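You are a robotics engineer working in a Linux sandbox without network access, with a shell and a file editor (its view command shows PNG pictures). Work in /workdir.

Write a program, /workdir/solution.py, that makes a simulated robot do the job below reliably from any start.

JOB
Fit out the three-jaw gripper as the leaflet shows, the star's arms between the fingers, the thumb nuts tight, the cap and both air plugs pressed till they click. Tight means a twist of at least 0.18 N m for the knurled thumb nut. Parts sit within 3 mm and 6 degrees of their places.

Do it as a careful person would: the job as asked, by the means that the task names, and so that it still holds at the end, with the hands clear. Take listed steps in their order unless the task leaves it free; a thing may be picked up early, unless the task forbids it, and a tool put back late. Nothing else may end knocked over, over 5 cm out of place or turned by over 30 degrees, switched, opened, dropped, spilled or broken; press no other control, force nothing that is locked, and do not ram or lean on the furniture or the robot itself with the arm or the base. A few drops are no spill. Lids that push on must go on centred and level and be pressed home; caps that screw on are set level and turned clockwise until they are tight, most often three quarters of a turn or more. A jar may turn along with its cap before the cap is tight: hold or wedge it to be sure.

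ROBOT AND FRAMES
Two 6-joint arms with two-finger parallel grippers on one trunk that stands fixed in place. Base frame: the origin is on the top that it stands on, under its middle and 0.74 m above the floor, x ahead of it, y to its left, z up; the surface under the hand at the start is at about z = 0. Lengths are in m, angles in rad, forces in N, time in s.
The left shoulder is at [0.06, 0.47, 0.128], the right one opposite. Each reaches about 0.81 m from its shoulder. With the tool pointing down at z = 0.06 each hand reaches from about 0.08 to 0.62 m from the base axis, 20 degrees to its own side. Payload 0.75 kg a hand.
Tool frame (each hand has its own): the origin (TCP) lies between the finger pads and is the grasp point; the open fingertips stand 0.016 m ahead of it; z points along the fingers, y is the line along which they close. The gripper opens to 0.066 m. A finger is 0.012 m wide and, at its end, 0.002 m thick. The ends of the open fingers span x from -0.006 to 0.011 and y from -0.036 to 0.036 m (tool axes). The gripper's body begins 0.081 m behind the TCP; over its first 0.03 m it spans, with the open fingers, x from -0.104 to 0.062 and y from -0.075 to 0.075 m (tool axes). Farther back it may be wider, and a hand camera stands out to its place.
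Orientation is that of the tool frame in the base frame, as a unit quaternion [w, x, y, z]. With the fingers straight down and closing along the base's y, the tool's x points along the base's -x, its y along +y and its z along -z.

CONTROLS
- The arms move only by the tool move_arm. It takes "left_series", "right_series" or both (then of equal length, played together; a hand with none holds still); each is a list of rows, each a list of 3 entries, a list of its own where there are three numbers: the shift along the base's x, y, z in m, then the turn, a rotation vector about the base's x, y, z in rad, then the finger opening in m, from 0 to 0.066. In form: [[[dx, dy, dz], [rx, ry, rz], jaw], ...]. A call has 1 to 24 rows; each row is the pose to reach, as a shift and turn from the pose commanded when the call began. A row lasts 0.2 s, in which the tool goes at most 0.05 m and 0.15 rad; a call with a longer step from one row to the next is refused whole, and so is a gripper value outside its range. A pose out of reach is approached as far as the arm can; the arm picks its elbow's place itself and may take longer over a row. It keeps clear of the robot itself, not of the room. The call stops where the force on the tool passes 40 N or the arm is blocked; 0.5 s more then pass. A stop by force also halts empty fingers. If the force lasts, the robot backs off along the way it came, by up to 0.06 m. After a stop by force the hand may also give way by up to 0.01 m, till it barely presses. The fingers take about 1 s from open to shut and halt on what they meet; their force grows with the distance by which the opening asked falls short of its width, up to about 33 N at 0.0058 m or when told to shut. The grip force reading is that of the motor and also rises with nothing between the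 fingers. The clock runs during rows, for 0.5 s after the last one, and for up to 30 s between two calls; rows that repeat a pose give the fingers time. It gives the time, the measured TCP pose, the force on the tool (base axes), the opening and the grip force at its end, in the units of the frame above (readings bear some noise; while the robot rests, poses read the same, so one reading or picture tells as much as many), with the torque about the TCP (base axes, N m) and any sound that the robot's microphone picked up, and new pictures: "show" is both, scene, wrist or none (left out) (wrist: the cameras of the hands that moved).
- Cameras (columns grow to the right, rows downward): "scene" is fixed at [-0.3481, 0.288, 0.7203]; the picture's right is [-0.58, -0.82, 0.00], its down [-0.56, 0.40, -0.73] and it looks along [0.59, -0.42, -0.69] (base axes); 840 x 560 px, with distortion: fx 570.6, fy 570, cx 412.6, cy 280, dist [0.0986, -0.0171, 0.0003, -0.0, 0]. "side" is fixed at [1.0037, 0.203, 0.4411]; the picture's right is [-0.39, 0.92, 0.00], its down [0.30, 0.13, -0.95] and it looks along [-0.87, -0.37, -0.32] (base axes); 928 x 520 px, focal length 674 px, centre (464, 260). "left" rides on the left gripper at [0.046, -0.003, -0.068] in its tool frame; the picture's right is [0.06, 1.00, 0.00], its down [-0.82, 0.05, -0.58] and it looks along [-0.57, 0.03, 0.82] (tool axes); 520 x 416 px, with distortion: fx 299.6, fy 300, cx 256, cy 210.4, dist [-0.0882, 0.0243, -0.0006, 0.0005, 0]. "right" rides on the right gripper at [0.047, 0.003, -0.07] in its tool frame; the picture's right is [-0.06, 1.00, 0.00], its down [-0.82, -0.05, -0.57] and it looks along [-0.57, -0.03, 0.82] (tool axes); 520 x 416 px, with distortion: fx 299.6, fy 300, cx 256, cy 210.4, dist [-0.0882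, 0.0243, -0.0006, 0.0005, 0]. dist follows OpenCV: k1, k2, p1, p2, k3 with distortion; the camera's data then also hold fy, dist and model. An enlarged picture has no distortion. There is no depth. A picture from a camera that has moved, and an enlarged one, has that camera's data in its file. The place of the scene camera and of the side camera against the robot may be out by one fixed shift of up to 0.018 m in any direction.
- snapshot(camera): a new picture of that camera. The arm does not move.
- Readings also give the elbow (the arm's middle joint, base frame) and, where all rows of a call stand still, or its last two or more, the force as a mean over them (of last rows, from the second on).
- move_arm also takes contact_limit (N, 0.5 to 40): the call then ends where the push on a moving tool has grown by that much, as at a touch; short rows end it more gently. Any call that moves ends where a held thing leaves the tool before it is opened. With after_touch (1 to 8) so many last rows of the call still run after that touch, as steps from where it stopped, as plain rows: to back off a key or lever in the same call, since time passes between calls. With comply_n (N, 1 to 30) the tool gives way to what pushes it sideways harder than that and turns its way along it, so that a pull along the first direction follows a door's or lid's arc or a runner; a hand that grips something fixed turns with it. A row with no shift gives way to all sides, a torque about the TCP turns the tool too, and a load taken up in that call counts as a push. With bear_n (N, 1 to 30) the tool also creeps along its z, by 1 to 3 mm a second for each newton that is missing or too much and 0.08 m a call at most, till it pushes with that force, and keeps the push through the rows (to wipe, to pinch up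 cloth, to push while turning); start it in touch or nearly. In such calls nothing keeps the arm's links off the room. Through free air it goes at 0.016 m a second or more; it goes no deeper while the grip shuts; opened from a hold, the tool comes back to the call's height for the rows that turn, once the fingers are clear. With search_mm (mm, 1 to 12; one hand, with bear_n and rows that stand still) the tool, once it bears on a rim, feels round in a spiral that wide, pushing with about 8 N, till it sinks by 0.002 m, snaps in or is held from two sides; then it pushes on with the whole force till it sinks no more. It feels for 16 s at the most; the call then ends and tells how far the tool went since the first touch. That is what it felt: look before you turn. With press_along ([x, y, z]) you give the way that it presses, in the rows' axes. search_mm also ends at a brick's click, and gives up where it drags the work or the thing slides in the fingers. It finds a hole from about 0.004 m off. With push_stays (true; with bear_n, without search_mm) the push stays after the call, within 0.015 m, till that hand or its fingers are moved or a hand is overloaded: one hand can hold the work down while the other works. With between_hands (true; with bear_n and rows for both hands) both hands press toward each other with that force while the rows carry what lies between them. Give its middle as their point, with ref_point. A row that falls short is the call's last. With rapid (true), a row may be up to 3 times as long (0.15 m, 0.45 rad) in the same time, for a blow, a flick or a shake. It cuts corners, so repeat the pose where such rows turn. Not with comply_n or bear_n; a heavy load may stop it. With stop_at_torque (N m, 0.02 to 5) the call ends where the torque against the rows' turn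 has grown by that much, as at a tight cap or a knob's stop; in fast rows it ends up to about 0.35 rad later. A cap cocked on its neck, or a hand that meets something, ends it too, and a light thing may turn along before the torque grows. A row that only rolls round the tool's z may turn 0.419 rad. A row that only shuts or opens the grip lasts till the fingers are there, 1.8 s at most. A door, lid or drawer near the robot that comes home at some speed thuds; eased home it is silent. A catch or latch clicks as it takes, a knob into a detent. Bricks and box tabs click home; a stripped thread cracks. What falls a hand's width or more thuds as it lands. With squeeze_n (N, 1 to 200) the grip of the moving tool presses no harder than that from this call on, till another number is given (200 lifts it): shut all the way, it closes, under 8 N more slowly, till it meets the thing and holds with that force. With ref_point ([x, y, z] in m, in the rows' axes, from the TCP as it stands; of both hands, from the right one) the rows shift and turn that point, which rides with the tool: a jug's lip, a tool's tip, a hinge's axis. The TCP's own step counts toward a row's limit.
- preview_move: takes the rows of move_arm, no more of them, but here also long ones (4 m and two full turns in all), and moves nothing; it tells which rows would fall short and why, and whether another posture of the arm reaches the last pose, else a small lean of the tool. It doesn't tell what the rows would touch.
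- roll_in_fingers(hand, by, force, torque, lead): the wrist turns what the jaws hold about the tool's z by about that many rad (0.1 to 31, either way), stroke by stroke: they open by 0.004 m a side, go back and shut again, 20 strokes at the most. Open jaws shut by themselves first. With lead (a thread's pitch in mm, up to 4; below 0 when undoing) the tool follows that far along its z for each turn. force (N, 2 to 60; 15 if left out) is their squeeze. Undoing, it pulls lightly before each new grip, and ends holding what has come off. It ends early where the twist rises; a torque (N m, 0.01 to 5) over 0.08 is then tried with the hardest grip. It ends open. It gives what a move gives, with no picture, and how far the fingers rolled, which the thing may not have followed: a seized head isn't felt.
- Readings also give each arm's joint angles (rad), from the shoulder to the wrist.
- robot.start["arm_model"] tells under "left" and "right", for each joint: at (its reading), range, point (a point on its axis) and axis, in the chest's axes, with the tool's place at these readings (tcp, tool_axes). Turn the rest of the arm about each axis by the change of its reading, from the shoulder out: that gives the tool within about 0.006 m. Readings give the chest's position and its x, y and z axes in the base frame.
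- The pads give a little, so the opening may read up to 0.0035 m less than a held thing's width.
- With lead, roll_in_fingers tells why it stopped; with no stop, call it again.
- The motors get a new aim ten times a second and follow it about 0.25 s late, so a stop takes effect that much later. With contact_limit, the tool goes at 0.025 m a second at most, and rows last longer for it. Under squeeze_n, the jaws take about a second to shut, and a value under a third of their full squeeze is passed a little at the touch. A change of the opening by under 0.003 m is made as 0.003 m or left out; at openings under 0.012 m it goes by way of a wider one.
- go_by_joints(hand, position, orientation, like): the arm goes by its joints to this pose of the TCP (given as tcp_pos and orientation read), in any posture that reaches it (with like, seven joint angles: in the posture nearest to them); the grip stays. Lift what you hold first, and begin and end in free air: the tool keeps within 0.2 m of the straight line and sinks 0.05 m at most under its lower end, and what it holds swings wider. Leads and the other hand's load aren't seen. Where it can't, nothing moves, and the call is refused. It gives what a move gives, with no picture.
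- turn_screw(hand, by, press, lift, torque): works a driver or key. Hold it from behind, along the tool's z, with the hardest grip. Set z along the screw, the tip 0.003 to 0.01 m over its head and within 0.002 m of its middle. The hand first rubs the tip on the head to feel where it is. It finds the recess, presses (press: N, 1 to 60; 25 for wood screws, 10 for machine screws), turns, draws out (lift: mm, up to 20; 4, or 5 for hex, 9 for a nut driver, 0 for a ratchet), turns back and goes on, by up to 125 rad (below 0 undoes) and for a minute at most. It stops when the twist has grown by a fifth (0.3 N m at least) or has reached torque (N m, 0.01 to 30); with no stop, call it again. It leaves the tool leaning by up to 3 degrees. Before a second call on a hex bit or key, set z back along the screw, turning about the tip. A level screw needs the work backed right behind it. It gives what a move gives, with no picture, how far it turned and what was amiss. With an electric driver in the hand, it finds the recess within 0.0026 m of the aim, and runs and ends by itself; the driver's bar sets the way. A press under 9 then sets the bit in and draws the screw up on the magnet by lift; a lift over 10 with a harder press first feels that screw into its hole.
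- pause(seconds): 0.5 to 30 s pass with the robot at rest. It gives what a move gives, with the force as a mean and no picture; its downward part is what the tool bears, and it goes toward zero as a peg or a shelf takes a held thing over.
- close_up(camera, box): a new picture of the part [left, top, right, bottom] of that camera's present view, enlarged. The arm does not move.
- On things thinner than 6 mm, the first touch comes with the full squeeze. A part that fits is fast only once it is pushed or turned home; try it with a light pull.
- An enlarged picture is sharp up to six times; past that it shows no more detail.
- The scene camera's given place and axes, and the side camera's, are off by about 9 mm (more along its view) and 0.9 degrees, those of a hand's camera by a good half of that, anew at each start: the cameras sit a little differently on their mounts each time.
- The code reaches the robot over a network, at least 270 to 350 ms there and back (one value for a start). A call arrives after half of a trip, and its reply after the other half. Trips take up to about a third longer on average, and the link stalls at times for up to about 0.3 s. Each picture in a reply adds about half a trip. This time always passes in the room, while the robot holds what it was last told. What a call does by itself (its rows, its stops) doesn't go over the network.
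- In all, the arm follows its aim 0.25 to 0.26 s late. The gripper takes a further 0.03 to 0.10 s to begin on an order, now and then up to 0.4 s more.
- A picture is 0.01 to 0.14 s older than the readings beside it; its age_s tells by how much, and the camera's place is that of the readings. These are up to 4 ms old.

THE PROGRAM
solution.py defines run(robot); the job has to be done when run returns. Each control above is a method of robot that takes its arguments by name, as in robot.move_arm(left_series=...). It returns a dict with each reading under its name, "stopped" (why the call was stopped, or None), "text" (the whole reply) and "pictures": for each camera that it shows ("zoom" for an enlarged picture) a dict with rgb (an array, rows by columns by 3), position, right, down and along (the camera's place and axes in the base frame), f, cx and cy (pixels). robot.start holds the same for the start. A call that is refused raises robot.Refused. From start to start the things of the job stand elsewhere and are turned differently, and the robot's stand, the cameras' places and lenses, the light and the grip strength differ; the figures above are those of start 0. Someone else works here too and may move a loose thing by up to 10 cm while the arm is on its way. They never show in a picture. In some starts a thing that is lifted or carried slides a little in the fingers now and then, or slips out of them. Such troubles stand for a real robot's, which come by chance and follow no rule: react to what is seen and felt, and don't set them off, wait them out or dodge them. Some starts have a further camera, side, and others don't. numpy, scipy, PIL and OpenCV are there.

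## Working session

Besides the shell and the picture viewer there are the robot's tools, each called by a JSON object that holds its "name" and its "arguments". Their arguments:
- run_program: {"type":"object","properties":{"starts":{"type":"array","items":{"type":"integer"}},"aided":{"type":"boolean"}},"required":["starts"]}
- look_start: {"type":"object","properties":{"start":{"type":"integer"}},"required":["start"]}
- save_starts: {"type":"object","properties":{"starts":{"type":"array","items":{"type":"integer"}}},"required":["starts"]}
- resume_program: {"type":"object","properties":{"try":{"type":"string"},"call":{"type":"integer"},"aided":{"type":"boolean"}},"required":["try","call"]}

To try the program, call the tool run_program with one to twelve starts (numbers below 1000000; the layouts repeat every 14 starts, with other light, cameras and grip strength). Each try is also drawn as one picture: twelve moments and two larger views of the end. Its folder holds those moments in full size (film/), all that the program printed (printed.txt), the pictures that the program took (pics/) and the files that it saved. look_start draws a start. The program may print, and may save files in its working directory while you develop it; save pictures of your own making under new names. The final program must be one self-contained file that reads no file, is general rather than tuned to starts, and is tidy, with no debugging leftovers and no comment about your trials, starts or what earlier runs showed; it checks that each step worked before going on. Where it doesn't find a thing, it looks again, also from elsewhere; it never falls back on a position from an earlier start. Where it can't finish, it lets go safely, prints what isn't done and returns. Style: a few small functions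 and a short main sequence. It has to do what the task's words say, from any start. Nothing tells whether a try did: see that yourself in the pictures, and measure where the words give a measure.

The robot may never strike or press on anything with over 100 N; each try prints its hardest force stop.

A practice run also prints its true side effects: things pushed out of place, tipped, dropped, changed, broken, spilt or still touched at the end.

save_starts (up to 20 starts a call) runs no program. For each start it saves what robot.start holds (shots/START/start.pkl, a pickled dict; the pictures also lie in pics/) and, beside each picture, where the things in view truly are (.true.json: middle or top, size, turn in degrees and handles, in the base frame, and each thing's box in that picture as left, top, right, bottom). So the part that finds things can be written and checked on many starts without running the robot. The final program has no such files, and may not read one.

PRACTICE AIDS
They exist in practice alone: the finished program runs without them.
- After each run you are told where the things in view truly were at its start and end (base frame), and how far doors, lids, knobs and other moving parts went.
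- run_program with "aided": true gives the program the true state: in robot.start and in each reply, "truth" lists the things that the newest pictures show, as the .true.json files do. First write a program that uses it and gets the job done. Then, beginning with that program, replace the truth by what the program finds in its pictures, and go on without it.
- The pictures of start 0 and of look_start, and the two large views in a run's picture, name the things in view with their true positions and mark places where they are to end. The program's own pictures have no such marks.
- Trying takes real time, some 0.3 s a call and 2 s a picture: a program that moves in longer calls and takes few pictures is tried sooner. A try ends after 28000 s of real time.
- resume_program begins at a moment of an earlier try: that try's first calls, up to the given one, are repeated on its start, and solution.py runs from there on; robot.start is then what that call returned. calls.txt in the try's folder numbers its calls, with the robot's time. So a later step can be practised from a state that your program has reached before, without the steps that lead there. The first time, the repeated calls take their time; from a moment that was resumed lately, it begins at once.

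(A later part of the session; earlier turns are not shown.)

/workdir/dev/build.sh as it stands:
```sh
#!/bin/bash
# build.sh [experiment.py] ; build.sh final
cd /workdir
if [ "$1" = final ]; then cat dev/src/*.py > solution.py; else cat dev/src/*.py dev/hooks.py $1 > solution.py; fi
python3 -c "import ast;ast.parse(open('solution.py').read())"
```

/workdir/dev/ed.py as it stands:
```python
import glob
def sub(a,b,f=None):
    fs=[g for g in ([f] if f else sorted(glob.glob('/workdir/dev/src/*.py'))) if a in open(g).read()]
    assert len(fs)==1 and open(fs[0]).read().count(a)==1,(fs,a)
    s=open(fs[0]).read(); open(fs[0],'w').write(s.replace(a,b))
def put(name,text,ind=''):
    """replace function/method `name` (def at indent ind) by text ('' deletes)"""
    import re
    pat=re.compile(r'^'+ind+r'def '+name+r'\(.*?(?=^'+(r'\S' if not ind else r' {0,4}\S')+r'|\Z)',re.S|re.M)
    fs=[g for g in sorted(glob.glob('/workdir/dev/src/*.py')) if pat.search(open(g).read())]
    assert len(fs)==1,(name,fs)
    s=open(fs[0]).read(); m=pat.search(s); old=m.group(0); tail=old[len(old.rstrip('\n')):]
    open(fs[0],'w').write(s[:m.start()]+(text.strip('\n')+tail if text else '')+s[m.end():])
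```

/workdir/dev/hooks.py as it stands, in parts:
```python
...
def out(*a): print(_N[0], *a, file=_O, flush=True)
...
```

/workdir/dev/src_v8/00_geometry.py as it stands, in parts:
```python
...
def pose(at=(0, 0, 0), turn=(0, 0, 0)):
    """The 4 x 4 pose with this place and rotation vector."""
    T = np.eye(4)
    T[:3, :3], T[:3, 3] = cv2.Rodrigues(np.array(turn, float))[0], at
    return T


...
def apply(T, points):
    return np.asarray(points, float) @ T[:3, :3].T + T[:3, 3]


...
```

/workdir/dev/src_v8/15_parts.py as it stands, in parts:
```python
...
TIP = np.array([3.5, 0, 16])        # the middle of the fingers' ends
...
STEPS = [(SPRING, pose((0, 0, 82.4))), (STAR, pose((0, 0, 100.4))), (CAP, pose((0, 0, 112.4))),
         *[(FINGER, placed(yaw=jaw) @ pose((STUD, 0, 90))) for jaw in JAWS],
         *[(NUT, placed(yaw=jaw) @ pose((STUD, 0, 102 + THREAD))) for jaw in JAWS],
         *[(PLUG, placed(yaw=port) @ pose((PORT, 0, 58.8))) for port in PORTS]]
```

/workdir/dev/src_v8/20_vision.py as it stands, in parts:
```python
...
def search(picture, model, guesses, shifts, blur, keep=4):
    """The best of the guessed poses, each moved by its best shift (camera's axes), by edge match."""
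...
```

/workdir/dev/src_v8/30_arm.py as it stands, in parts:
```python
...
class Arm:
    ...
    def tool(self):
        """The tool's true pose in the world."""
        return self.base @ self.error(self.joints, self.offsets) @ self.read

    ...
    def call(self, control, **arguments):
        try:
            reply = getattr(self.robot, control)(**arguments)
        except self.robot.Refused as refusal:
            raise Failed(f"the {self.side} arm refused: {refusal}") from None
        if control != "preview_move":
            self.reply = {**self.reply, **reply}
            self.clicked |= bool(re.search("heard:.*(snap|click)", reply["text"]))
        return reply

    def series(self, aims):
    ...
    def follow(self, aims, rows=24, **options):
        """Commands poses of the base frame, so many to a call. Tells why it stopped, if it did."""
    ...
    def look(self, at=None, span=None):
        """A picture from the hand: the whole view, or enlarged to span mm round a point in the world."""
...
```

View /workdir/tmp/a.png

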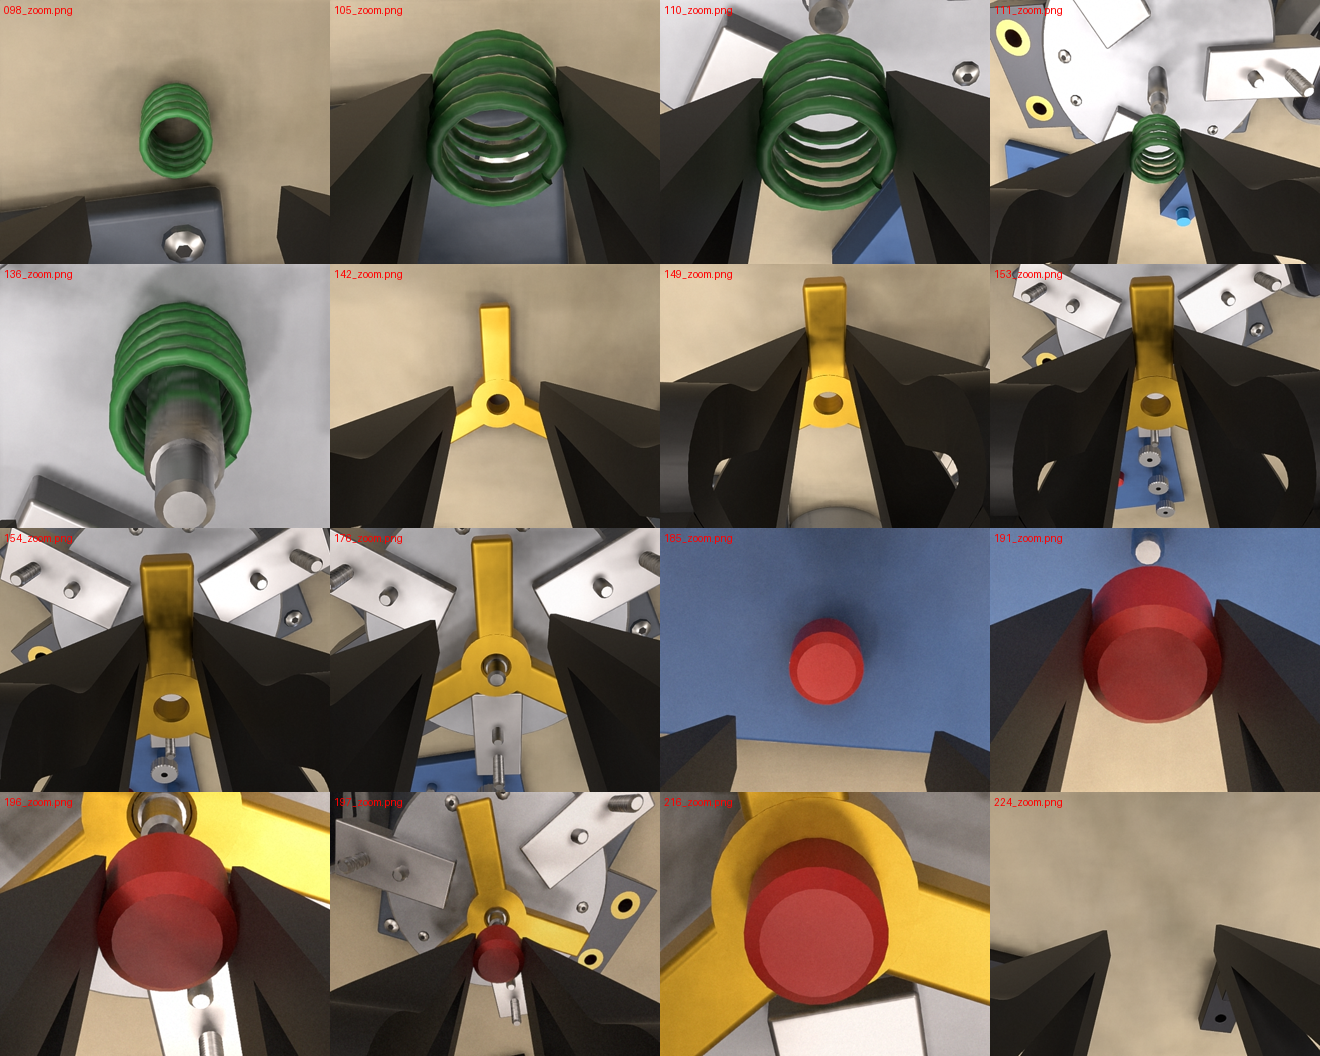

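```bash
cd /workdir; grep -n -i "heard:.*pop" runs/*/out.txt | cut -c1-260; f=$(grep -l -i "heard:.*pop" runs/*/out.txt | head -1); grep -B14 -A22 -i "heard:.*pop" $f | sed -E 's/ +/ /g' | cut -c1-200; cat runs/*/out.txt | grep -o -i "heard:.*" | sed -E 's/[0-9.]+/N/g' | sort | uniq -c | sort -rn | head
```

```text
runs/027_start38/out.txt:1607:1542    . l 1 t2849 [86.  28.6 87.4] [-30.8 -31.9] F [-1.5  1.2  7.6] tz0.22 w-69 gap 14.3  heard: pop
1530 . l 1 t2836 [86.1 28.5 88.1] [-30.6 -30.8] F [1.2 3.8 9.3] tz-0.16 w-70 gap 14.3 
1530 at [ 0.6 -0.2 0.7] [-0.3 -0.1 -0. ]
1530 LOWER plug True
1531 . l 1 t2838 [86.1 28.5 88. ] [-30.6 -31. ] F [ 2.6 5.1 11.8] tz-0.21 w-70 gap 14.3 
1532 . l 1 t2839 [86.2 28.4 88. ] [-30.7 -31. ] F [-0.1 9.5 14.1] tz-0.07 w-70 gap 14.3 
1533 . l 1 t2840 [86.2 28.5 87.9] [-30.8 -31.2] F [ 2.1 8.4 16. ] tz-0.27 w-69 gap 14.3 
1534 . l 1 t2841 [86.3 28.5 87.7] [-30.9 -31.6] F [ 4. 6.8 18.7] tz-0.30 w-68 gap 14.3 
1535 . l 1 t2842 [86.4 28.5 87.6] [-31. -31.6] F [ 2.7 7.1 21. ] tz-0.31 w-68 gap 14.3 
1536 . l 1 t2843 [86.5 28.5 87.5] [-31. -31.8] F [ 2.3 8. 23.2] tz-0.35 w-68 gap 14.3 
1537 . l 1 t2844 [86.4 28.5 87.3] [-30.9 -32.1] F [ 2.7 7.9 25.6] tz-0.34 w-67 gap 14.3 
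1538 . l 1 t2845 [86.4 28.5 87.2] [-30.9 -32.1] F [ 0.3 8.3 24.6] tz-0.35 w-67 gap 14.3 
1539 . l 1 t2846 [86.4 28.5 87.1] [-30.9 -32.4] F [ 2.3 7.6 27.9] tz-0.38 w-66 gap 14.4 
1540 . l 1 t2847 [86.4 28.4 86.8] [-31. -32.5] F [ 1.8 9. 29.5] tz-0.55 w-66 gap 14.3 heard: snap
1541 . l 1 t2848 [86.1 28.5 86.7] [-30.9 -32.4] F [ 4.1 -8. 13.8] tz-0.23 w-67 gap 14.3 
1542 . l 1 t2849 [86. 28.6 87.4] [-30.8 -31.9] F [-1.5 1.2 7.6] tz0.22 w-69 gap 14.3 heard: pop
1543 . l 1 t2850 [85.9 29.2 87.6] [-30.9 -31.7] F [-2.8 -3.5 3.6] tz0.22 w-69 gap 14.3 
1544 . l 1 t2852 [83.3 33.4 87.2] [-31.7 -30.5] F [-3. 4.1 6.7] tz0.02 w-69 gap 31.0 
1545 . l 8 t2854 [ 86.5 33.2 124.2] [-31. -30.3] F [-1. 1.5 -5.5] tz0.17 w-75 gap 32.3 
1546 SIGHT plug 0.65 0.91 [-0.3 1.1 0. ] [-0.1 0.3 0. ]
1547 . l 1 t2857 [ 86.9 32.5 126.1] [-31. -30.4] F [ 2.3 -3.8 -3.6] tz0.05 w-75 gap 50.3 
1548 . l 8 t2859 [ 86.9 33.1 186.6] [-30.6 -31.3] F [ 0. 0.3 -4.5] tz0.13 w-81 gap 50.3 
1549 . l 24 t2865 [108.6 213.4 226.6] [-14.1 -19.8] F [ 5.8 -6.9 2.5] tz0.10 w-45 gap 50.3 
1550 . l 23 t2870 [134.2 435.8 223.1] [-0.8 0.2] F [ 6. -4.4 2.9] tz0.01 w5 gap 50.3 
1550 END wall 3782 cpu 325
    238 heard: snap
      3 heard: thud
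      1 heard: pop
```

```bash
cd /workdir/dev
cat > p_tmp.py <<'EOF'
from ed import *
sub('''            self.clicked |= bool(re.search("heard:.*(snap|click)", reply["text"]))
''', '''            self.clicked |= bool(re.search("heard:.*(snap|click)", reply["text"]))
            self.clicked &= not re.search("heard:.*pop", reply["text"])     # the part has left its catch
''')
EOF
python3 p_tmp.py
cat > e38.py <<'EOF'


STEPS[3:9]=[]
_let_go0=let_go
def _z(a,part):
    a.look(); t=a.reply.get('truth') or []; at=apply(inv(a.base),(a.tool@pose(TIP))[:3,3])[:2]/1000
    t=sorted((n for n in t if part in n['name']),key=lambda n:norm(n['centre'][:2]-at))
    return t and (t[0]['centre'][2],t[0]['foot_top_z'],t[0]['tilt'])
def let_go(a):
    if a.held and a.held[0].clicks and a.clicked:
        name=a.held[0].name; out('PULL',name,'start',_z(a,name))
        for k in range(30):
            if not a.clicked: break
            a.follow([pose((0,0,4 if a.push>14 else 1.5))@a.aim])
            if a.push<10 or not a.clicked: out('PULL',name,k,a.push,a.clicked,_z(a,name))
            if a.push<-22: break
    _let_go0(a)
EOF
cd ..; dev/build.sh dev/e38.py
```

```text
(no output)
```

{"name": "run_program", "arguments": {"starts": [203,76,210,82], "aided": true}}

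```text
start 203: the program ran to its end; ended at 706 s after 448 calls; force stops 0; side effects: none; picture: runs/036_start203/film.png
truly, at the start (base frame, m): green spring middle [0.341, 0.294, 0.009], turned 7.0 degrees; pusher star middle [0.011, -0.196, 0.006], turned 101.0 degrees; gripper finger middle [0.188, -0.199, 0.015], turned 180.0 degrees; gripper finger middle [0.19, -0.156, 0.015], turned -177.0 degrees; gripper finger middle [0.284, -0.316, 0.015], turned -160.0 degrees; red cap middle [0.317, 0.206, 0.019], turned -170.0 degrees; knurled thumb nut middle [0.272, 0.142, 0.027], turned -170.0 degrees; knurled thumb nut middle [0.265, 0.185, 0.027], turned 53.0 degrees; knurled thumb nut middle [0.252, 0.25, 0.027], turned -170.0 degrees; blue air plug middle [0.145, 0.157, 0.027], turned -170.0 degrees; blue air plug middle [0.136, 0.206, 0.027], turned -170.0 degrees; parts board middle [0.29, 0.201, 0.01], turned 100.0 degrees; plug holder middle [0.141, 0.181, 0.013], turned 100.0 degrees
truly, at the end (base frame, m): green spring middle [0.135, -0.008, 0.092], turned -124.0 degrees; pusher star middle [0.144, -0.01, 0.107], turned 91.0 degrees; gripper finger middle [0.188, -0.199, 0.015], turned 180.0 degrees; gripper finger middle [0.19, -0.156, 0.015], turned -177.0 degrees; gripper finger middle [0.284, -0.316, 0.015], turned -160.0 degrees; red cap middle [0.135, -0.01, 0.121], turned 167.0 degrees; knurled thumb nut middle [0.272, 0.142, 0.027], turned -170.0 degrees; knurled thumb nut middle [0.265, 0.185, 0.027], turned 53.0 degrees; knurled thumb nut middle [0.252, 0.25, 0.027], turned -170.0 degrees; blue air plug middle [0.211, 0.01, 0.076], turned -93.0 degrees; blue air plug middle [0.211, -0.03, 0.076], turned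 -143.0 degrees; parts board middle [0.289, 0.201, 0.01], turned 100.0 degrees; plug holder middle [0.14, 0.184, 0.013], turned 99.0 degrees

start 76: the program ran to its end; ended at 718 s after 454 calls; force stops 0; side effects: none; picture: runs/036_start76/film.png
truly, at the start (base frame, m): green spring middle [0.054, 0.13, 0.009], turned 72.0 degrees; pusher star middle [-0.001, -0.152, 0.006], turned 92.0 degrees; gripper finger middle [0.206, -0.155, 0.015], turned -179.0 degrees; gripper finger middle [0.237, -0.209, 0.015], turned -162.0 degrees; gripper finger middle [0.22, -0.312, 0.015], turned 162.0 degrees; red cap middle [0.325, 0.132, 0.019], turned -156.0 degrees; knurled thumb nut middle [0.287, 0.034, 0.027], turned -47.0 degrees; knurled thumb nut middle [0.274, 0.109, 0.027], turned -156.0 degrees; knurled thumb nut middle [0.251, 0.159, 0.027], turned -156.0 degrees; blue air plug middle [0.144, 0.238, 0.027], turned 173.0 degrees; blue air plug middle [0.151, 0.288, 0.027], turned 173.0 degrees; parts board middle [0.299, 0.121, 0.01], turned 114.0 degrees; plug holder middle [0.147, 0.263, 0.013], turned 83.0 degrees
truly, at the end (base frame, m): green spring middle [0.135, -0.008, 0.092], turned 146.0 degrees; pusher star middle [0.144, -0.01, 0.107], turned 89.0 degrees; gripper finger middle [0.206, -0.155, 0.015], turned -179.0 degrees; gripper finger middle [0.237, -0.209, 0.015], turned -162.0 degrees; gripper finger middle [0.22, -0.312, 0.015], turned 162.0 degrees; red cap middle [0.135, -0.01, 0.122], turned 105.0 degrees; knurled thumb nut middle [0.287, 0.034, 0.027], turned -47.0 degrees; knurled thumb nut middle [0.274, 0.109, 0.027], turned -156.0 degrees; knurled thumb nut middle [0.251, 0.159, 0.027], turned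 -156.0 degrees; blue air plug middle [0.211, -0.03, 0.076], turned -160.0 degrees; blue air plug middle [0.211, 0.01, 0.076], turned -110.0 degrees; plug holder middle [0.148, 0.265, 0.013], turned 82.0 degrees; parts board middle [0.299, 0.121, 0.01], turned 114.0 degrees

start 210: the program ran to its end; ended at 624 s after 362 calls; force stops 0; side effects: none; picture: runs/036_start210/film.png
truly, at the start (base frame, m): green spring middle [0.323, -0.043, 0.009], turned 29.0 degrees; pusher star middle [-0.08, -0.138, 0.006], turned 93.0 degrees; gripper finger middle [0.239, -0.225, 0.015], turned 115.0 degrees; gripper finger middle [0.067, -0.192, 0.015], turned 172.0 degrees; gripper finger middle [0.015, -0.294, 0.015], turned 179.0 degrees; red cap middle [0.405, 0.039, 0.019], turned 114.0 degrees; knurled thumb nut middle [0.332, 0.067, 0.027], turned 114.0 degrees; knurled thumb nut middle [0.382, 0.09, 0.027], turned 114.0 degrees; knurled thumb nut middle [0.432, 0.113, 0.027], turned 114.0 degrees; blue air plug middle [0.095, 0.187, 0.027], turned 136.0 degrees; blue air plug middle [0.129, 0.223, 0.027], turned 136.0 degrees; parts board middle [0.394, 0.065, 0.01], turned 24.0 degrees; plug holder middle [0.112, 0.205, 0.013], turned 46.0 degrees; leaflet middle [-0.122, 0.173, 0.133], turned 44.0 degrees
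truly, at the end (base frame, m): green spring middle [0.159, -0.033, 0.092], turned 110.0 degrees; pusher star middle [0.165, -0.038, 0.107], turned 45.0 degrees; gripper finger middle [0.239, -0.225, 0.015], turned 115.0 degrees; gripper finger middle [0.067, -0.192, 0.015], turned 172.0 degrees; gripper finger middle [0.015, -0.294, 0.015], turned 179.0 degrees; red cap middle [0.159, -0.032, 0.121], turned 120.0 degrees; knurled thumb nut middle [0.332, 0.067, 0.027], turned 114.0 degrees; knurled thumb nut middle [0.382, 0.09, 0.027], turned 114.0 degrees; knurled thumb nut middle [0.432, 0.113, 0.027], turned 114.0 degrees; blue air plug middle [0.199, -0.1, 0.076], turned -60.0 degrees; blue air plug middle [0.227, -0.071, 0.076], turned 13.0 degrees; plug holder middle [0.112, 0.206, 0.013], turned 46.0 degrees; parts board middle [0.394, 0.065, 0.01], turned 24.0 degrees

start 82: the program ran to its end; ended at 609 s after 402 calls; force stops 0; side effects: none; picture: runs/036_start82/film.png
truly, at the start (base frame, m): green spring middle [0.268, 0.126, 0.009], turned 30.0 degrees; pusher star middle [0.078, -0.2, 0.006], turned 5.0 degrees; gripper finger middle [0.254, -0.153, 0.015], turned -150.0 degrees; gripper finger middle [0.1, -0.094, 0.015], turned 167.0 degrees; gripper finger middle [0.171, -0.261, 0.015], turned -68.0 degrees; red cap middle [0.326, 0.275, 0.019], turned -169.0 degrees; knurled thumb nut middle [0.281, 0.21, 0.027], turned -169.0 degrees; knurled thumb nut middle [0.271, 0.264, 0.027], turned -169.0 degrees; knurled thumb nut middle [0.27, 0.329, 0.027], turned -5.0 degrees; blue air plug middle [0.167, 0.218, 0.027], turned 169.0 degrees; blue air plug middle [0.177, 0.267, 0.027], turned 169.0 degrees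; parts board middle [0.298, 0.269, 0.01], turned 101.0 degrees; plug holder middle [0.172, 0.242, 0.013], turned 79.0 degrees
truly, at the end (base frame, m): green spring middle [0.135, 0.041, 0.092], turned -60.0 degrees; pusher star middle [0.131, 0.033, 0.107], turned -30.0 degrees; gripper finger middle [0.254, -0.153, 0.015], turned -150.0 degrees; gripper finger middle [0.1, -0.094, 0.015], turned 167.0 degrees; gripper finger middle [0.171, -0.261, 0.015], turned -68.0 degrees; red cap middle [0.135, 0.04, 0.121], turned 136.0 degrees; knurled thumb nut middle [0.281, 0.21, 0.027], turned -169.0 degrees; knurled thumb nut middle [0.271, 0.264, 0.027], turned -169.0 degrees; knurled thumb nut middle [0.27, 0.329, 0.027], turned -5.0 degrees; blue air plug middle [0.211, 0.02, 0.076], turned -171.0 degrees; blue air plug middle [0.211, 0.06, 0.076], turned -137.0 degrees; parts board middle [0.298, 0.269, 0.01], turned 101.0 degrees; plug holder middle [0.172, 0.243, 0.013], turned 78.0 degrees
```

```bash
cd /workdir; for s in 203 76 210 82; do echo == $s; grep -E "PULL|heard|STEP|PRINT" runs/036_start$s/out.txt | sed -E 's/np.float64//g; s/ +/ /g' | cut -c1-150; done
```

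```text
== 203
35 STEP spring [ 0. 0. 82.] wall 120 cpu 17
97 STEP star [ 0. 0. 100.] wall 280 cpu 34
135 STEP cap [ 0. 0. 112.] wall 368 cpu 36
161 . l 1 t347 [ 1.5 -3.5 133.6] [ 0.6 -0.8] F [ 1.9 -5.7 13. ] tz-0.07 w-6 gap 17.2 heard: snap
162 PULL cap start (0.121, [0.114, 0.128], 0)
165 PULL cap 1 2.3 True (0.121, [0.114, 0.128], 0)
167 PULL cap 2 -1.1 True (0.121, [0.114, 0.128], 0)
169 PULL cap 3 -6.5 True (0.121, [0.114, 0.128], 0)
171 PULL cap 4 -7.2 True (0.121, [0.114, 0.128], 0)
173 PULL cap 5 -8.8 True (0.121, [0.114, 0.128], 0)
175 PULL cap 6 -11.6 True (0.121, [0.114, 0.128], 0)
177 PULL cap 7 -13.9 True (0.121, [0.114, 0.128], 0)
179 PULL cap 8 -13.8 True (0.121, [0.114, 0.128], 0)
181 PULL cap 9 -15.6 True (0.121, [0.114, 0.128], 0)
183 PULL cap 10 -17.0 True (0.121, [0.114, 0.128], 0)
185 PULL cap 11 -15.4 True (0.121, [0.114, 0.128], 0)
187 PULL cap 12 -16.9 True (0.121, [0.114, 0.128], 0)
189 PULL cap 13 -21.1 True (0.121, [0.114, 0.128], 0)
191 PULL cap 14 -22.6 True (0.121, [0.114, 0.128], 0)
194 STEP plug [ 76. -20. 59.] wall 493 cpu 44
243 . l 1 t451 [ 79.2 -22.4 94.5] [-0.4 -0.9] F [ 1.2 0.3 24.3] tz-0.04 w-27 gap 14.0 heard: snap
244 PULL plug start (0.076, [0.059, 0.094], 2)
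249 PULL plug 3 9.7 True (0.076, [0.059, 0.094], 2)
251 PULL plug 4 8.4 True (0.076, [0.059, 0.094], 2)
253 PULL plug 5 6.5 True (0.076, [0.059, 0.094], 2)
255 PULL plug 6 4.2 True (0.076, [0.059, 0.094], 2)
257 PULL plug 7 3.7 True (0.076, [0.059, 0.094], 2)
259 PULL plug 8 1.2 True (0.076, [0.059, 0.094], 2)
261 PULL plug 9 0.1 True (0.076, [0.059, 0.094], 2)
263 PULL plug 10 0.2 True (0.076, [0.059, 0.094], 2)
265 PULL plug 11 -2.0 True (0.076, [0.059, 0.094], 2)
267 PULL plug 12 -3.3 True (0.076, [0.059, 0.094], 2)
269 PULL plug 13 -4.9 True (0.076, [0.059, 0.094], 2)
271 PULL plug 14 -8.7 True (0.076, [0.059, 0.094], 2)
273 PULL plug 15 -9.6 True (0.076, [0.059, 0.094], 2)
275 PULL plug 16 -10.4 True (0.076, [0.059, 0.094], 2)
277 PULL plug 17 -5.3 True (0.076, [0.059, 0.094], 2)
279 PULL plug 18 -12.6 True (0.076, [0.059, 0.094], 2)
281 PULL plug 19 -12.1 True (0.076, [0.059, 0.094], 2)
283 PULL plug 20 -9.5 True (0.076, [0.059, 0.094], 2)
285 PULL plug 21 -11.8 True (0.076, [0.059, 0.094], 2)
287 PULL plug 22 -14.8 True (0.076, [0.059, 0.094], 2)
289 PULL plug 23 -19.2 True (0.076, [0.059, 0.093], 1)
291 PULL plug 24 -21.1 True (0.076, [0.059, 0.093], 0)
293 PULL plug 25 -21.4 True (0.076, [0.059, 0.093], 0)
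295 PULL plug 26 -18.3 True (0.076, [0.059, 0.093], 0)
297 PULL plug 27 -20.5 True (0.076, [0.059, 0.093], 0)
298 . l 1 t497 [ 78.4 -22. 99. ] [-1.2 2.5] F [-0.7 1.4 -5.9] tz0.05 w-27 gap 14.0 heard: pop
299 PULL plug 28 -5.9 False (0.082, [0.065, 0.099], 0)
319 . r 1 t536 [ 76.7 -16.3 109.6] [0.2 0.9] F [-0.6 -2.8 22.1] tz0.08 w-5 gap 0.0 heard: snap
322 STEP plug [76. 20. 59.] wall 728 cpu 55
380 . l 1 t627 [79. 20.7 95.9] [-0.1 -1.6] F [-0.1 3.6 25.5] tz-0.03 w-70 gap 14.0 heard: snap
381 PULL plug start (0.076, [0.059, 0.093], 1)
385 PULL plug 2 8.5 True (0.076, [0.059, 0.093], 0)
387 PULL plug 3 8.1 True (0.076, [0.059, 0.093], 0)
389 PULL plug 4 4.4 True (0.076, [0.059, 0.093], 0)
391 PULL plug 5 3.3 True (0.076, [0.059, 0.093], 0)
393 PULL plug 6 2.5 True (0.076, [0.059, 0.093], 0)
395 PULL plug 7 0.3 True (0.076, [0.059, 0.093], 0)
397 PULL plug 8 -2.0 True (0.076, [0.059, 0.093], 0)
399 PULL plug 9 -3.9 True (0.076, [0.059, 0.093], 0)
401 PULL plug 10 -6.3 True (0.076, [0.059, 0.093], 0)
403 PULL plug 11 -8.1 True (0.076, [0.059, 0.093], 0)
405 PULL plug 12 -8.4 True (0.076, [0.059, 0.093], 0)
407 PULL plug 13 -10.1 True (0.076, [0.059, 0.093], 0)
409 PULL plug 14 -10.8 True (0.076, [0.059, 0.093], 0)
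411 PULL plug 15 -9.8 True (0.076, [0.059, 0.093], 0)
413 PULL plug 16 -11.3 True (0.076, [0.059, 0.093], 0)
415 PULL plug 17 -15.2 True (0.076, [0.059, 0.093], 0)
417 PULL plug 18 -18.1 True (0.076, [0.059, 0.093], 0)
419 PULL plug 19 -18.9 True (0.076, [0.059, 0.093], 0)
421 PULL plug 20 -19.7 True (0.076, [0.059, 0.093], 0)
422 . l 1 t662 [78.5 20.4 98.7] [-1. 1.2] F [-0.2 1.6 -6.2] tz0.03 w-70 gap 14.0 heard: pop
423 PULL plug 21 -6.2 False (0.08, [0.063, 0.097], 0)
441 . l 1 t688 [ 76.7 15.8 109.3] [ 0.2 -1.1] F [ 0.9 2.2 24.8] tz-0.04 w4 gap 0.0 heard: snap
== 76
35 STEP spring [ 0. 0. 82.] wall 118 cpu 16
101 STEP star [ 0. 0. 100.] wall 282 cpu 33
156 STEP cap [ 0. 0. 112.] wall 410 cpu 38
193 . l 1 t393 [ -0.1 -4.1 129.1] [-0. -0.8] F [ 0.5 -2. 15.4] tz-0.02 w-6 gap 16.7 heard: snap
194 PULL cap start (0.121, [0.114, 0.128], 0)
196 PULL cap 0 2.9 True (0.121, [0.114, 0.128], 0)
198 PULL cap 1 -0.3 True (0.121, [0.114, 0.128], 0)
200 PULL cap 2 0.6 True (0.121, [0.114, 0.128], 0)
202 PULL cap 3 -5.2 True (0.121, [0.114, 0.128], 0)
204 PULL cap 4 -5.9 True (0.121, [0.114, 0.128], 0)
206 PULL cap 5 -7.1 True (0.121, [0.114, 0.128], 0)
208 PULL cap 6 -8.7 True (0.121, [0.114, 0.128], 0)
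210 PULL cap 7 -10.6 True (0.121, [0.114, 0.128], 0)
212 PULL cap 8 -11.2 True (0.121, [0.114, 0.128], 0)
214 PULL cap 9 -14.2 True (0.121, [0.114, 0.128], 0)
216 PULL cap 10 -15.7 True (0.121, [0.114, 0.128], 0)
218 PULL cap 11 -18.1 True (0.121, [0.114, 0.128], 0)
220 PULL cap 12 -18.6 True (0.121, [0.114, 0.128], 0)
222 PULL cap 13 -19.3 True (0.121, [0.114, 0.128], 0)
224 PULL cap 14 -21.6 True (0.121, [0.114, 0.128], 0)
226 PULL cap 15 -22.0 True (0.121, [0.114, 0.128], 0)
228 PULL cap 16 -24.1 True (0.121, [0.114, 0.129], 0)
231 STEP plug [ 76. -20. 59.] wall 560 cpu 46
271 . l 1 t489 [ 77.3 -23.6 94.1] [-0.6 -0.9] F [-0.5 2.5 23. ] tz-0.07 w-28 gap 14.3 heard: snap
272 PULL plug start (0.076, [0.059, 0.094], 3)
276 PULL plug 2 7.8 True (0.076, [0.059, 0.094], 3)
278 PULL plug 3 7.1 True (0.076, [0.059, 0.094], 3)
280 PULL plug 4 4.8 True (0.076, [0.059, 0.094], 3)
282 PULL plug 5 3.0 True (0.076, [0.059, 0.094], 3)
284 PULL plug 6 0.3 True (0.076, [0.059, 0.094], 3)
286 PULL plug 7 0.6 True (0.076, [0.059, 0.094], 3)
288 PULL plug 8 -0.3 True (0.076, [0.059, 0.094], 3)
290 PULL plug 9 -2.0 True (0.076, [0.059, 0.094], 3)
292 PULL plug 10 -3.2 True (0.076, [0.059, 0.094], 3)
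294 PULL plug 11 -6.3 True (0.076, [0.059, 0.094], 3)
296 PULL plug 12 -6.2 True (0.076, [0.059, 0.094], 3)
298 PULL plug 13 -8.0 True (0.076, [0.059, 0.094], 3)
300 PULL plug 14 -7.0 True (0.076, [0.059, 0.094], 2)
302 PULL plug 15 -10.9 True (0.076, [0.059, 0.094], 2)
304 PULL plug 16 -10.4 True (0.076, [0.059, 0.094], 2)
306 PULL plug 17 -12.7 True (0.076, [0.059, 0.094], 2)
308 PULL plug 18 -13.8 True (0.076, [0.059, 0.094], 2)
310 PULL plug 19 -16.3 True (0.076, [0.059, 0.094], 2)
312 PULL plug 20 -16.4 True (0.076, [0.059, 0.094], 2)
314 PULL plug 21 -18.0 True (0.076, [0.059, 0.094], 2)
316 PULL plug 22 -19.0 True (0.076, [0.059, 0.094], 1)
318 PULL plug 23 -20.7 True (0.076, [0.059, 0.093], 0)
320 PULL plug 24 -22.0 True (0.076, [0.059, 0.093], 0)
321 . l 1 t528 [ 77. -22.7 97.7] [-1.5 2.3] F [-1.4 2.8 -5.2] tz0.02 w-29 gap 14.3 heard: pop
322 PULL plug 25 -5.2 False (0.08, [0.063, 0.097], 0)
342 . r 1 t566 [ 77.2 -16.1 108.9] [0.2 0.5] F [-1. -4.2 22.6] tz-0.03 w-2 gap 0.0 heard: snap
345 STEP plug [76. 20. 59.] wall 774 cpu 57
385 . l 1 t641 [79.7 18.7 91.2] [ 0.6 -1. ] F [-0.8 4. 25.1] tz-0.08 w-71 gap 14.3 heard: snap
386 PULL plug start (0.076, [0.059, 0.093], 0)
391 PULL plug 3 8.5 True (0.076, [0.059, 0.093], 0)
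393 PULL plug 4 7.0 True (0.076, [0.059, 0.093], 0)
395 PULL plug 5 8.2 True (0.076, [0.059, 0.093], 0)
397 PULL plug 6 3.8 True (0.076, [0.059, 0.093], 0)
399 PULL plug 7 3.1 True (0.076, [0.059, 0.093], 0)
401 PULL plug 8 -0.3 True (0.076, [0.059, 0.093], 0)
403 PULL plug 9 -3.1 True (0.076, [0.059, 0.093], 0)
405 PULL plug 10 -3.0 True (0.076, [0.059, 0.093], 0)
407 PULL plug 11 -3.8 True (0.076, [0.059, 0.093], 0)
409 PULL plug 12 -6.6 True (0.076, [0.059, 0.093], 0)
411 PULL plug 13 -7.3 True (0.076, [0.059, 0.093], 0)
413 PULL plug 14 -8.9 True (0.076, [0.059, 0.093], 0)
415 PULL plug 15 -9.9 True (0.076, [0.059, 0.093], 0)
417 PULL plug 16 -12.5 True (0.076, [0.059, 0.093], 0)
419 PULL plug 17 -12.6 True (0.076, [0.059, 0.093], 0)
421 PULL plug 18 -14.4 True (0.076, [0.059, 0.093], 0)
423 PULL plug 19 -16.1 True (0.076, [0.059, 0.093], 0)
425 PULL plug 20 -18.2 True (0.076, [0.059, 0.093], 0)
427 PULL plug 21 -19.2 True (0.076, [0.059, 0.093], 0)
428 . l 1 t675 [80. 18.8 93.6] [-0.3 1.8] F [-0.9 -1.7 -6.4] tz0.03 w-72 gap 14.3 heard: pop
429 PULL plug 22 -6.4 False (0.079, [0.062, 0.096], 0)
447 . l 1 t701 [ 78.1 15.7 109.6] [ 0.4 -1.2] F [-0.7 1.2 23.2] tz-0.03 w3 gap 0.0 heard: snap
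== 210
35 STEP spring [ 0. 0. 82.] wall 125 cpu 16
96 STEP star [ 0. 0. 100.] wall 278 cpu 33
132 STEP cap [ 0. 0. 112.] wall 354 cpu 35
179 . l 1 t354 [ 2.7 -2.4 133.9] [ 0.3 -0.4] F [ 1. -5.7 17.4] tz0.06 w-5 gap 16.7 heard: snap
180 PULL cap start (0.121, [0.114, 0.128], 0)
182 PULL cap 0 1.6 True (0.121, [0.114, 0.128], 0)
184 PULL cap 1 -0.2 True (0.121, [0.114, 0.128], 0)
186 PULL cap 2 -3.2 True (0.121, [0.114, 0.128], 0)
188 PULL cap 3 -3.7 True (0.121, [0.114, 0.128], 0)
190 PULL cap 4 -4.2 True (0.121, [0.114, 0.128], 0)
192 PULL cap 5 -6.9 True (0.121, [0.114, 0.128], 0)
194 PULL cap 6 -7.9 True (0.121, [0.114, 0.128], 0)
196 PULL cap 7 -10.1 True (0.121, [0.114, 0.128], 0)
198 PULL cap 8 -10.2 True (0.121, [0.114, 0.128], 0)
200 PULL cap 9 -11.9 True (0.121, [0.114, 0.128], 0)
202 PULL cap 10 -8.7 True (0.121, [0.114, 0.128], 0)
204 PULL cap 11 -12.9 True (0.121, [0.114, 0.128], 0)
206 PULL cap 12 -11.5 True (0.121, [0.114, 0.128], 0)
208 PULL cap 13 -14.1 True (0.121, [0.114, 0.128], 0)
210 PULL cap 14 -17.0 True (0.121, [0.114, 0.128], 0)
212 PULL cap 15 -20.4 True (0.121, [0.114, 0.128], 0)
214 PULL cap 16 -21.3 True (0.121, [0.114, 0.128], 0)
216 PULL cap 17 -22.6 True (0.121, [0.114, 0.128], 0)
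219 STEP plug [ 76. -20. 59.] wall 522 cpu 44
291 . r 1 t507 [ 75.9 -15.7 108.8] [-0.5 0.5] F [-1.9 -1.8 24.5] tz0.02 w36 gap 0.0 heard: snap
294 STEP plug [76. 20. 59.] wall 675 cpu 54
355 . l 1 t604 [72.6 18.6 92.4] [10. 4.9] F [-0.5 2.8 -1.1] tz-0.06 w117 gap 32.1 heard: snap
== 82
34 STEP spring [ 0. 0. 82.] wall 111 cpu 17
94 STEP star [ 0. 0. 100.] wall 255 cpu 33
136 STEP cap [ 0. 0. 112.] wall 343 cpu 36
162 . l 1 t328 [ -0.2 -5. 131.6] [0. 0.1] F [-0.3 -5. 12.1] tz0.00 w6 gap 16.8 heard: snap
163 PULL cap start (0.121, [0.114, 0.128], 0)
165 PULL cap 0 8.0 True (0.121, [0.114, 0.128], 0)
167 PULL cap 1 2.7 True (0.121, [0.114, 0.128], 0)
169 PULL cap 2 -0.8 True (0.121, [0.114, 0.128], 0)
171 PULL cap 3 -5.9 True (0.121, [0.114, 0.128], 0)
173 PULL cap 4 -6.3 True (0.121, [0.114, 0.128], 0)
175 PULL cap 5 -8.9 True (0.121, [0.114, 0.128], 0)
177 PULL cap 6 -10.5 True (0.121, [0.114, 0.128], 0)
179 PULL cap 7 -9.7 True (0.121, [0.114, 0.128], 0)
181 PULL cap 8 -13.3 True (0.121, [0.114, 0.128], 0)
183 PULL cap 9 -14.0 True (0.121, [0.114, 0.128], 0)
185 PULL cap 10 -15.8 True (0.121, [0.114, 0.128], 0)
187 PULL cap 11 -20.1 True (0.121, [0.114, 0.128], 0)
189 PULL cap 12 -20.8 True (0.121, [0.114, 0.128], 0)
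190 . l 1 t348 [ -0.5 -4.4 135.3] [-0.4 1.6] F [-0.2 -0.1 -5. ] tz-0.02 w6 gap 16.8 heard: pop
191 PULL cap 13 -5.0 False (0.124, [0.117, 0.131], 0)
205 . l 1 t366 [ -0.6 -3.7 144. ] [ 0.1 -0.3] F [ 0.7 -3.2 13.2] tz0.03 w6 gap 0.0 heard: snap
208 STEP plug [ 76. -20. 59.] wall 484 cpu 44
241 . l 1 t424 [ 78.2 -22.1 93.9] [ 0.2 -1.2] F [-0.2 3.9 24.2] tz0.03 w-30 gap 14.3 heard: snap
242 PULL plug start (0.076, [0.059, 0.094], 2)
245 PULL plug 1 8.0 True (0.076, [0.059, 0.094], 2)
247 PULL plug 2 7.5 True (0.076, [0.059, 0.094], 2)
249 PULL plug 3 9.2 True (0.076, [0.059, 0.094], 2)
251 PULL plug 4 7.0 True (0.076, [0.059, 0.094], 2)
253 PULL plug 5 1.9 True (0.076, [0.059, 0.094], 2)
255 PULL plug 6 0.6 True (0.076, [0.059, 0.094], 2)
257 PULL plug 7 -0.4 True (0.076, [0.059, 0.094], 2)
259 PULL plug 8 -2.9 True (0.076, [0.059, 0.094], 2)
261 PULL plug 9 -5.3 True (0.076, [0.059, 0.094], 2)
263 PULL plug 10 -7.0 True (0.076, [0.059, 0.093], 1)
265 PULL plug 11 -9.4 True (0.076, [0.059, 0.093], 1)
267 PULL plug 12 -9.5 True (0.076, [0.059, 0.093], 1)
269 PULL plug 13 -11.6 True (0.076, [0.059, 0.093], 1)
271 PULL plug 14 -14.6 True (0.076, [0.059, 0.093], 0)
273 PULL plug 15 -14.7 True (0.076, [0.059, 0.093], 0)
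275 PULL plug 16 -15.5 True (0.076, [0.059, 0.093], 0)
277 PULL plug 17 -16.8 True (0.076, [0.059, 0.093], 0)
279 PULL plug 18 -19.2 True (0.076, [0.059, 0.093], 0)
281 PULL plug 19 -20.3 True (0.076, [0.059, 0.093], 0)
283 PULL plug 20 -20.5 True (0.076, [0.059, 0.093], 0)
284 . l 1 t456 [ 76.9 -21.8 97.9] [-0.4 1. ] F [ 2. -1.7 -7.1] tz-0.02 w-30 gap 14.1 heard: pop
285 PULL plug 21 -7.1 False (0.08, [0.063, 0.097], 0)
303 . l 1 t481 [ 75.6 -23.9 109.6] [ 0.2 -0.9] F [-1.8 2.7 23.7] tz0.05 w29 gap 0.0 heard: snap
306 STEP plug [76. 20. 59.] wall 649 cpu 54
341 . l 1 t542 [79.4 20.1 92.6] [ 0.7 -1.6] F [-2.8 5.1 25.3] tz-0.01 w-73 gap 14.3 heard: snap
342 PULL plug start (0.076, [0.059, 0.093], 1)
347 PULL plug 3 9.6 True (0.076, [0.059, 0.093], 0)
349 PULL plug 4 8.1 True (0.076, [0.059, 0.093], 0)
351 PULL plug 5 5.9 True (0.076, [0.059, 0.093], 0)
353 PULL plug 6 3.3 True (0.076, [0.059, 0.093], 0)
355 PULL plug 7 0.9 True (0.076, [0.059, 0.093], 0)
357 PULL plug 8 -2.8 True (0.076, [0.059, 0.093], 0)
359 PULL plug 9 -2.7 True (0.076, [0.059, 0.093], 0)
361 PULL plug 10 -4.9 True (0.076, [0.059, 0.093], 0)
363 PULL plug 11 -7.6 True (0.076, [0.059, 0.093], 0)
365 PULL plug 12 -9.8 True (0.076, [0.059, 0.093], 0)
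367 PULL plug 13 -12.4 True (0.076, [0.059, 0.093], 0)
369 PULL plug 14 -15.6 True (0.076, [0.059, 0.093], 0)
371 PULL plug 15 -15.1 True (0.076, [0.059, 0.093], 0)
373 PULL plug 16 -18.1 True (0.076, [0.059, 0.093], 0)
375 PULL plug 17 -19.4 True (0.076, [0.059, 0.093], 0)
377 PULL plug 18 -19.9 True (0.076, [0.059, 0.093], 0)
378 . l 1 t570 [78.9 20. 95.9] [-0.1 0.6] F [ 2. -4.3 -7.8] tz0.04 w-73 gap 14.3 heard: pop
379 PULL plug 19 -7.8 False (0.08, [0.063, 0.097], 0)
395 . l 1 t592 [ 76.6 15.9 109.8] [-0. -0.8] F [-1. 1.9 20. ] tz-0.02 w2 gap 0.0 heard: snap
```

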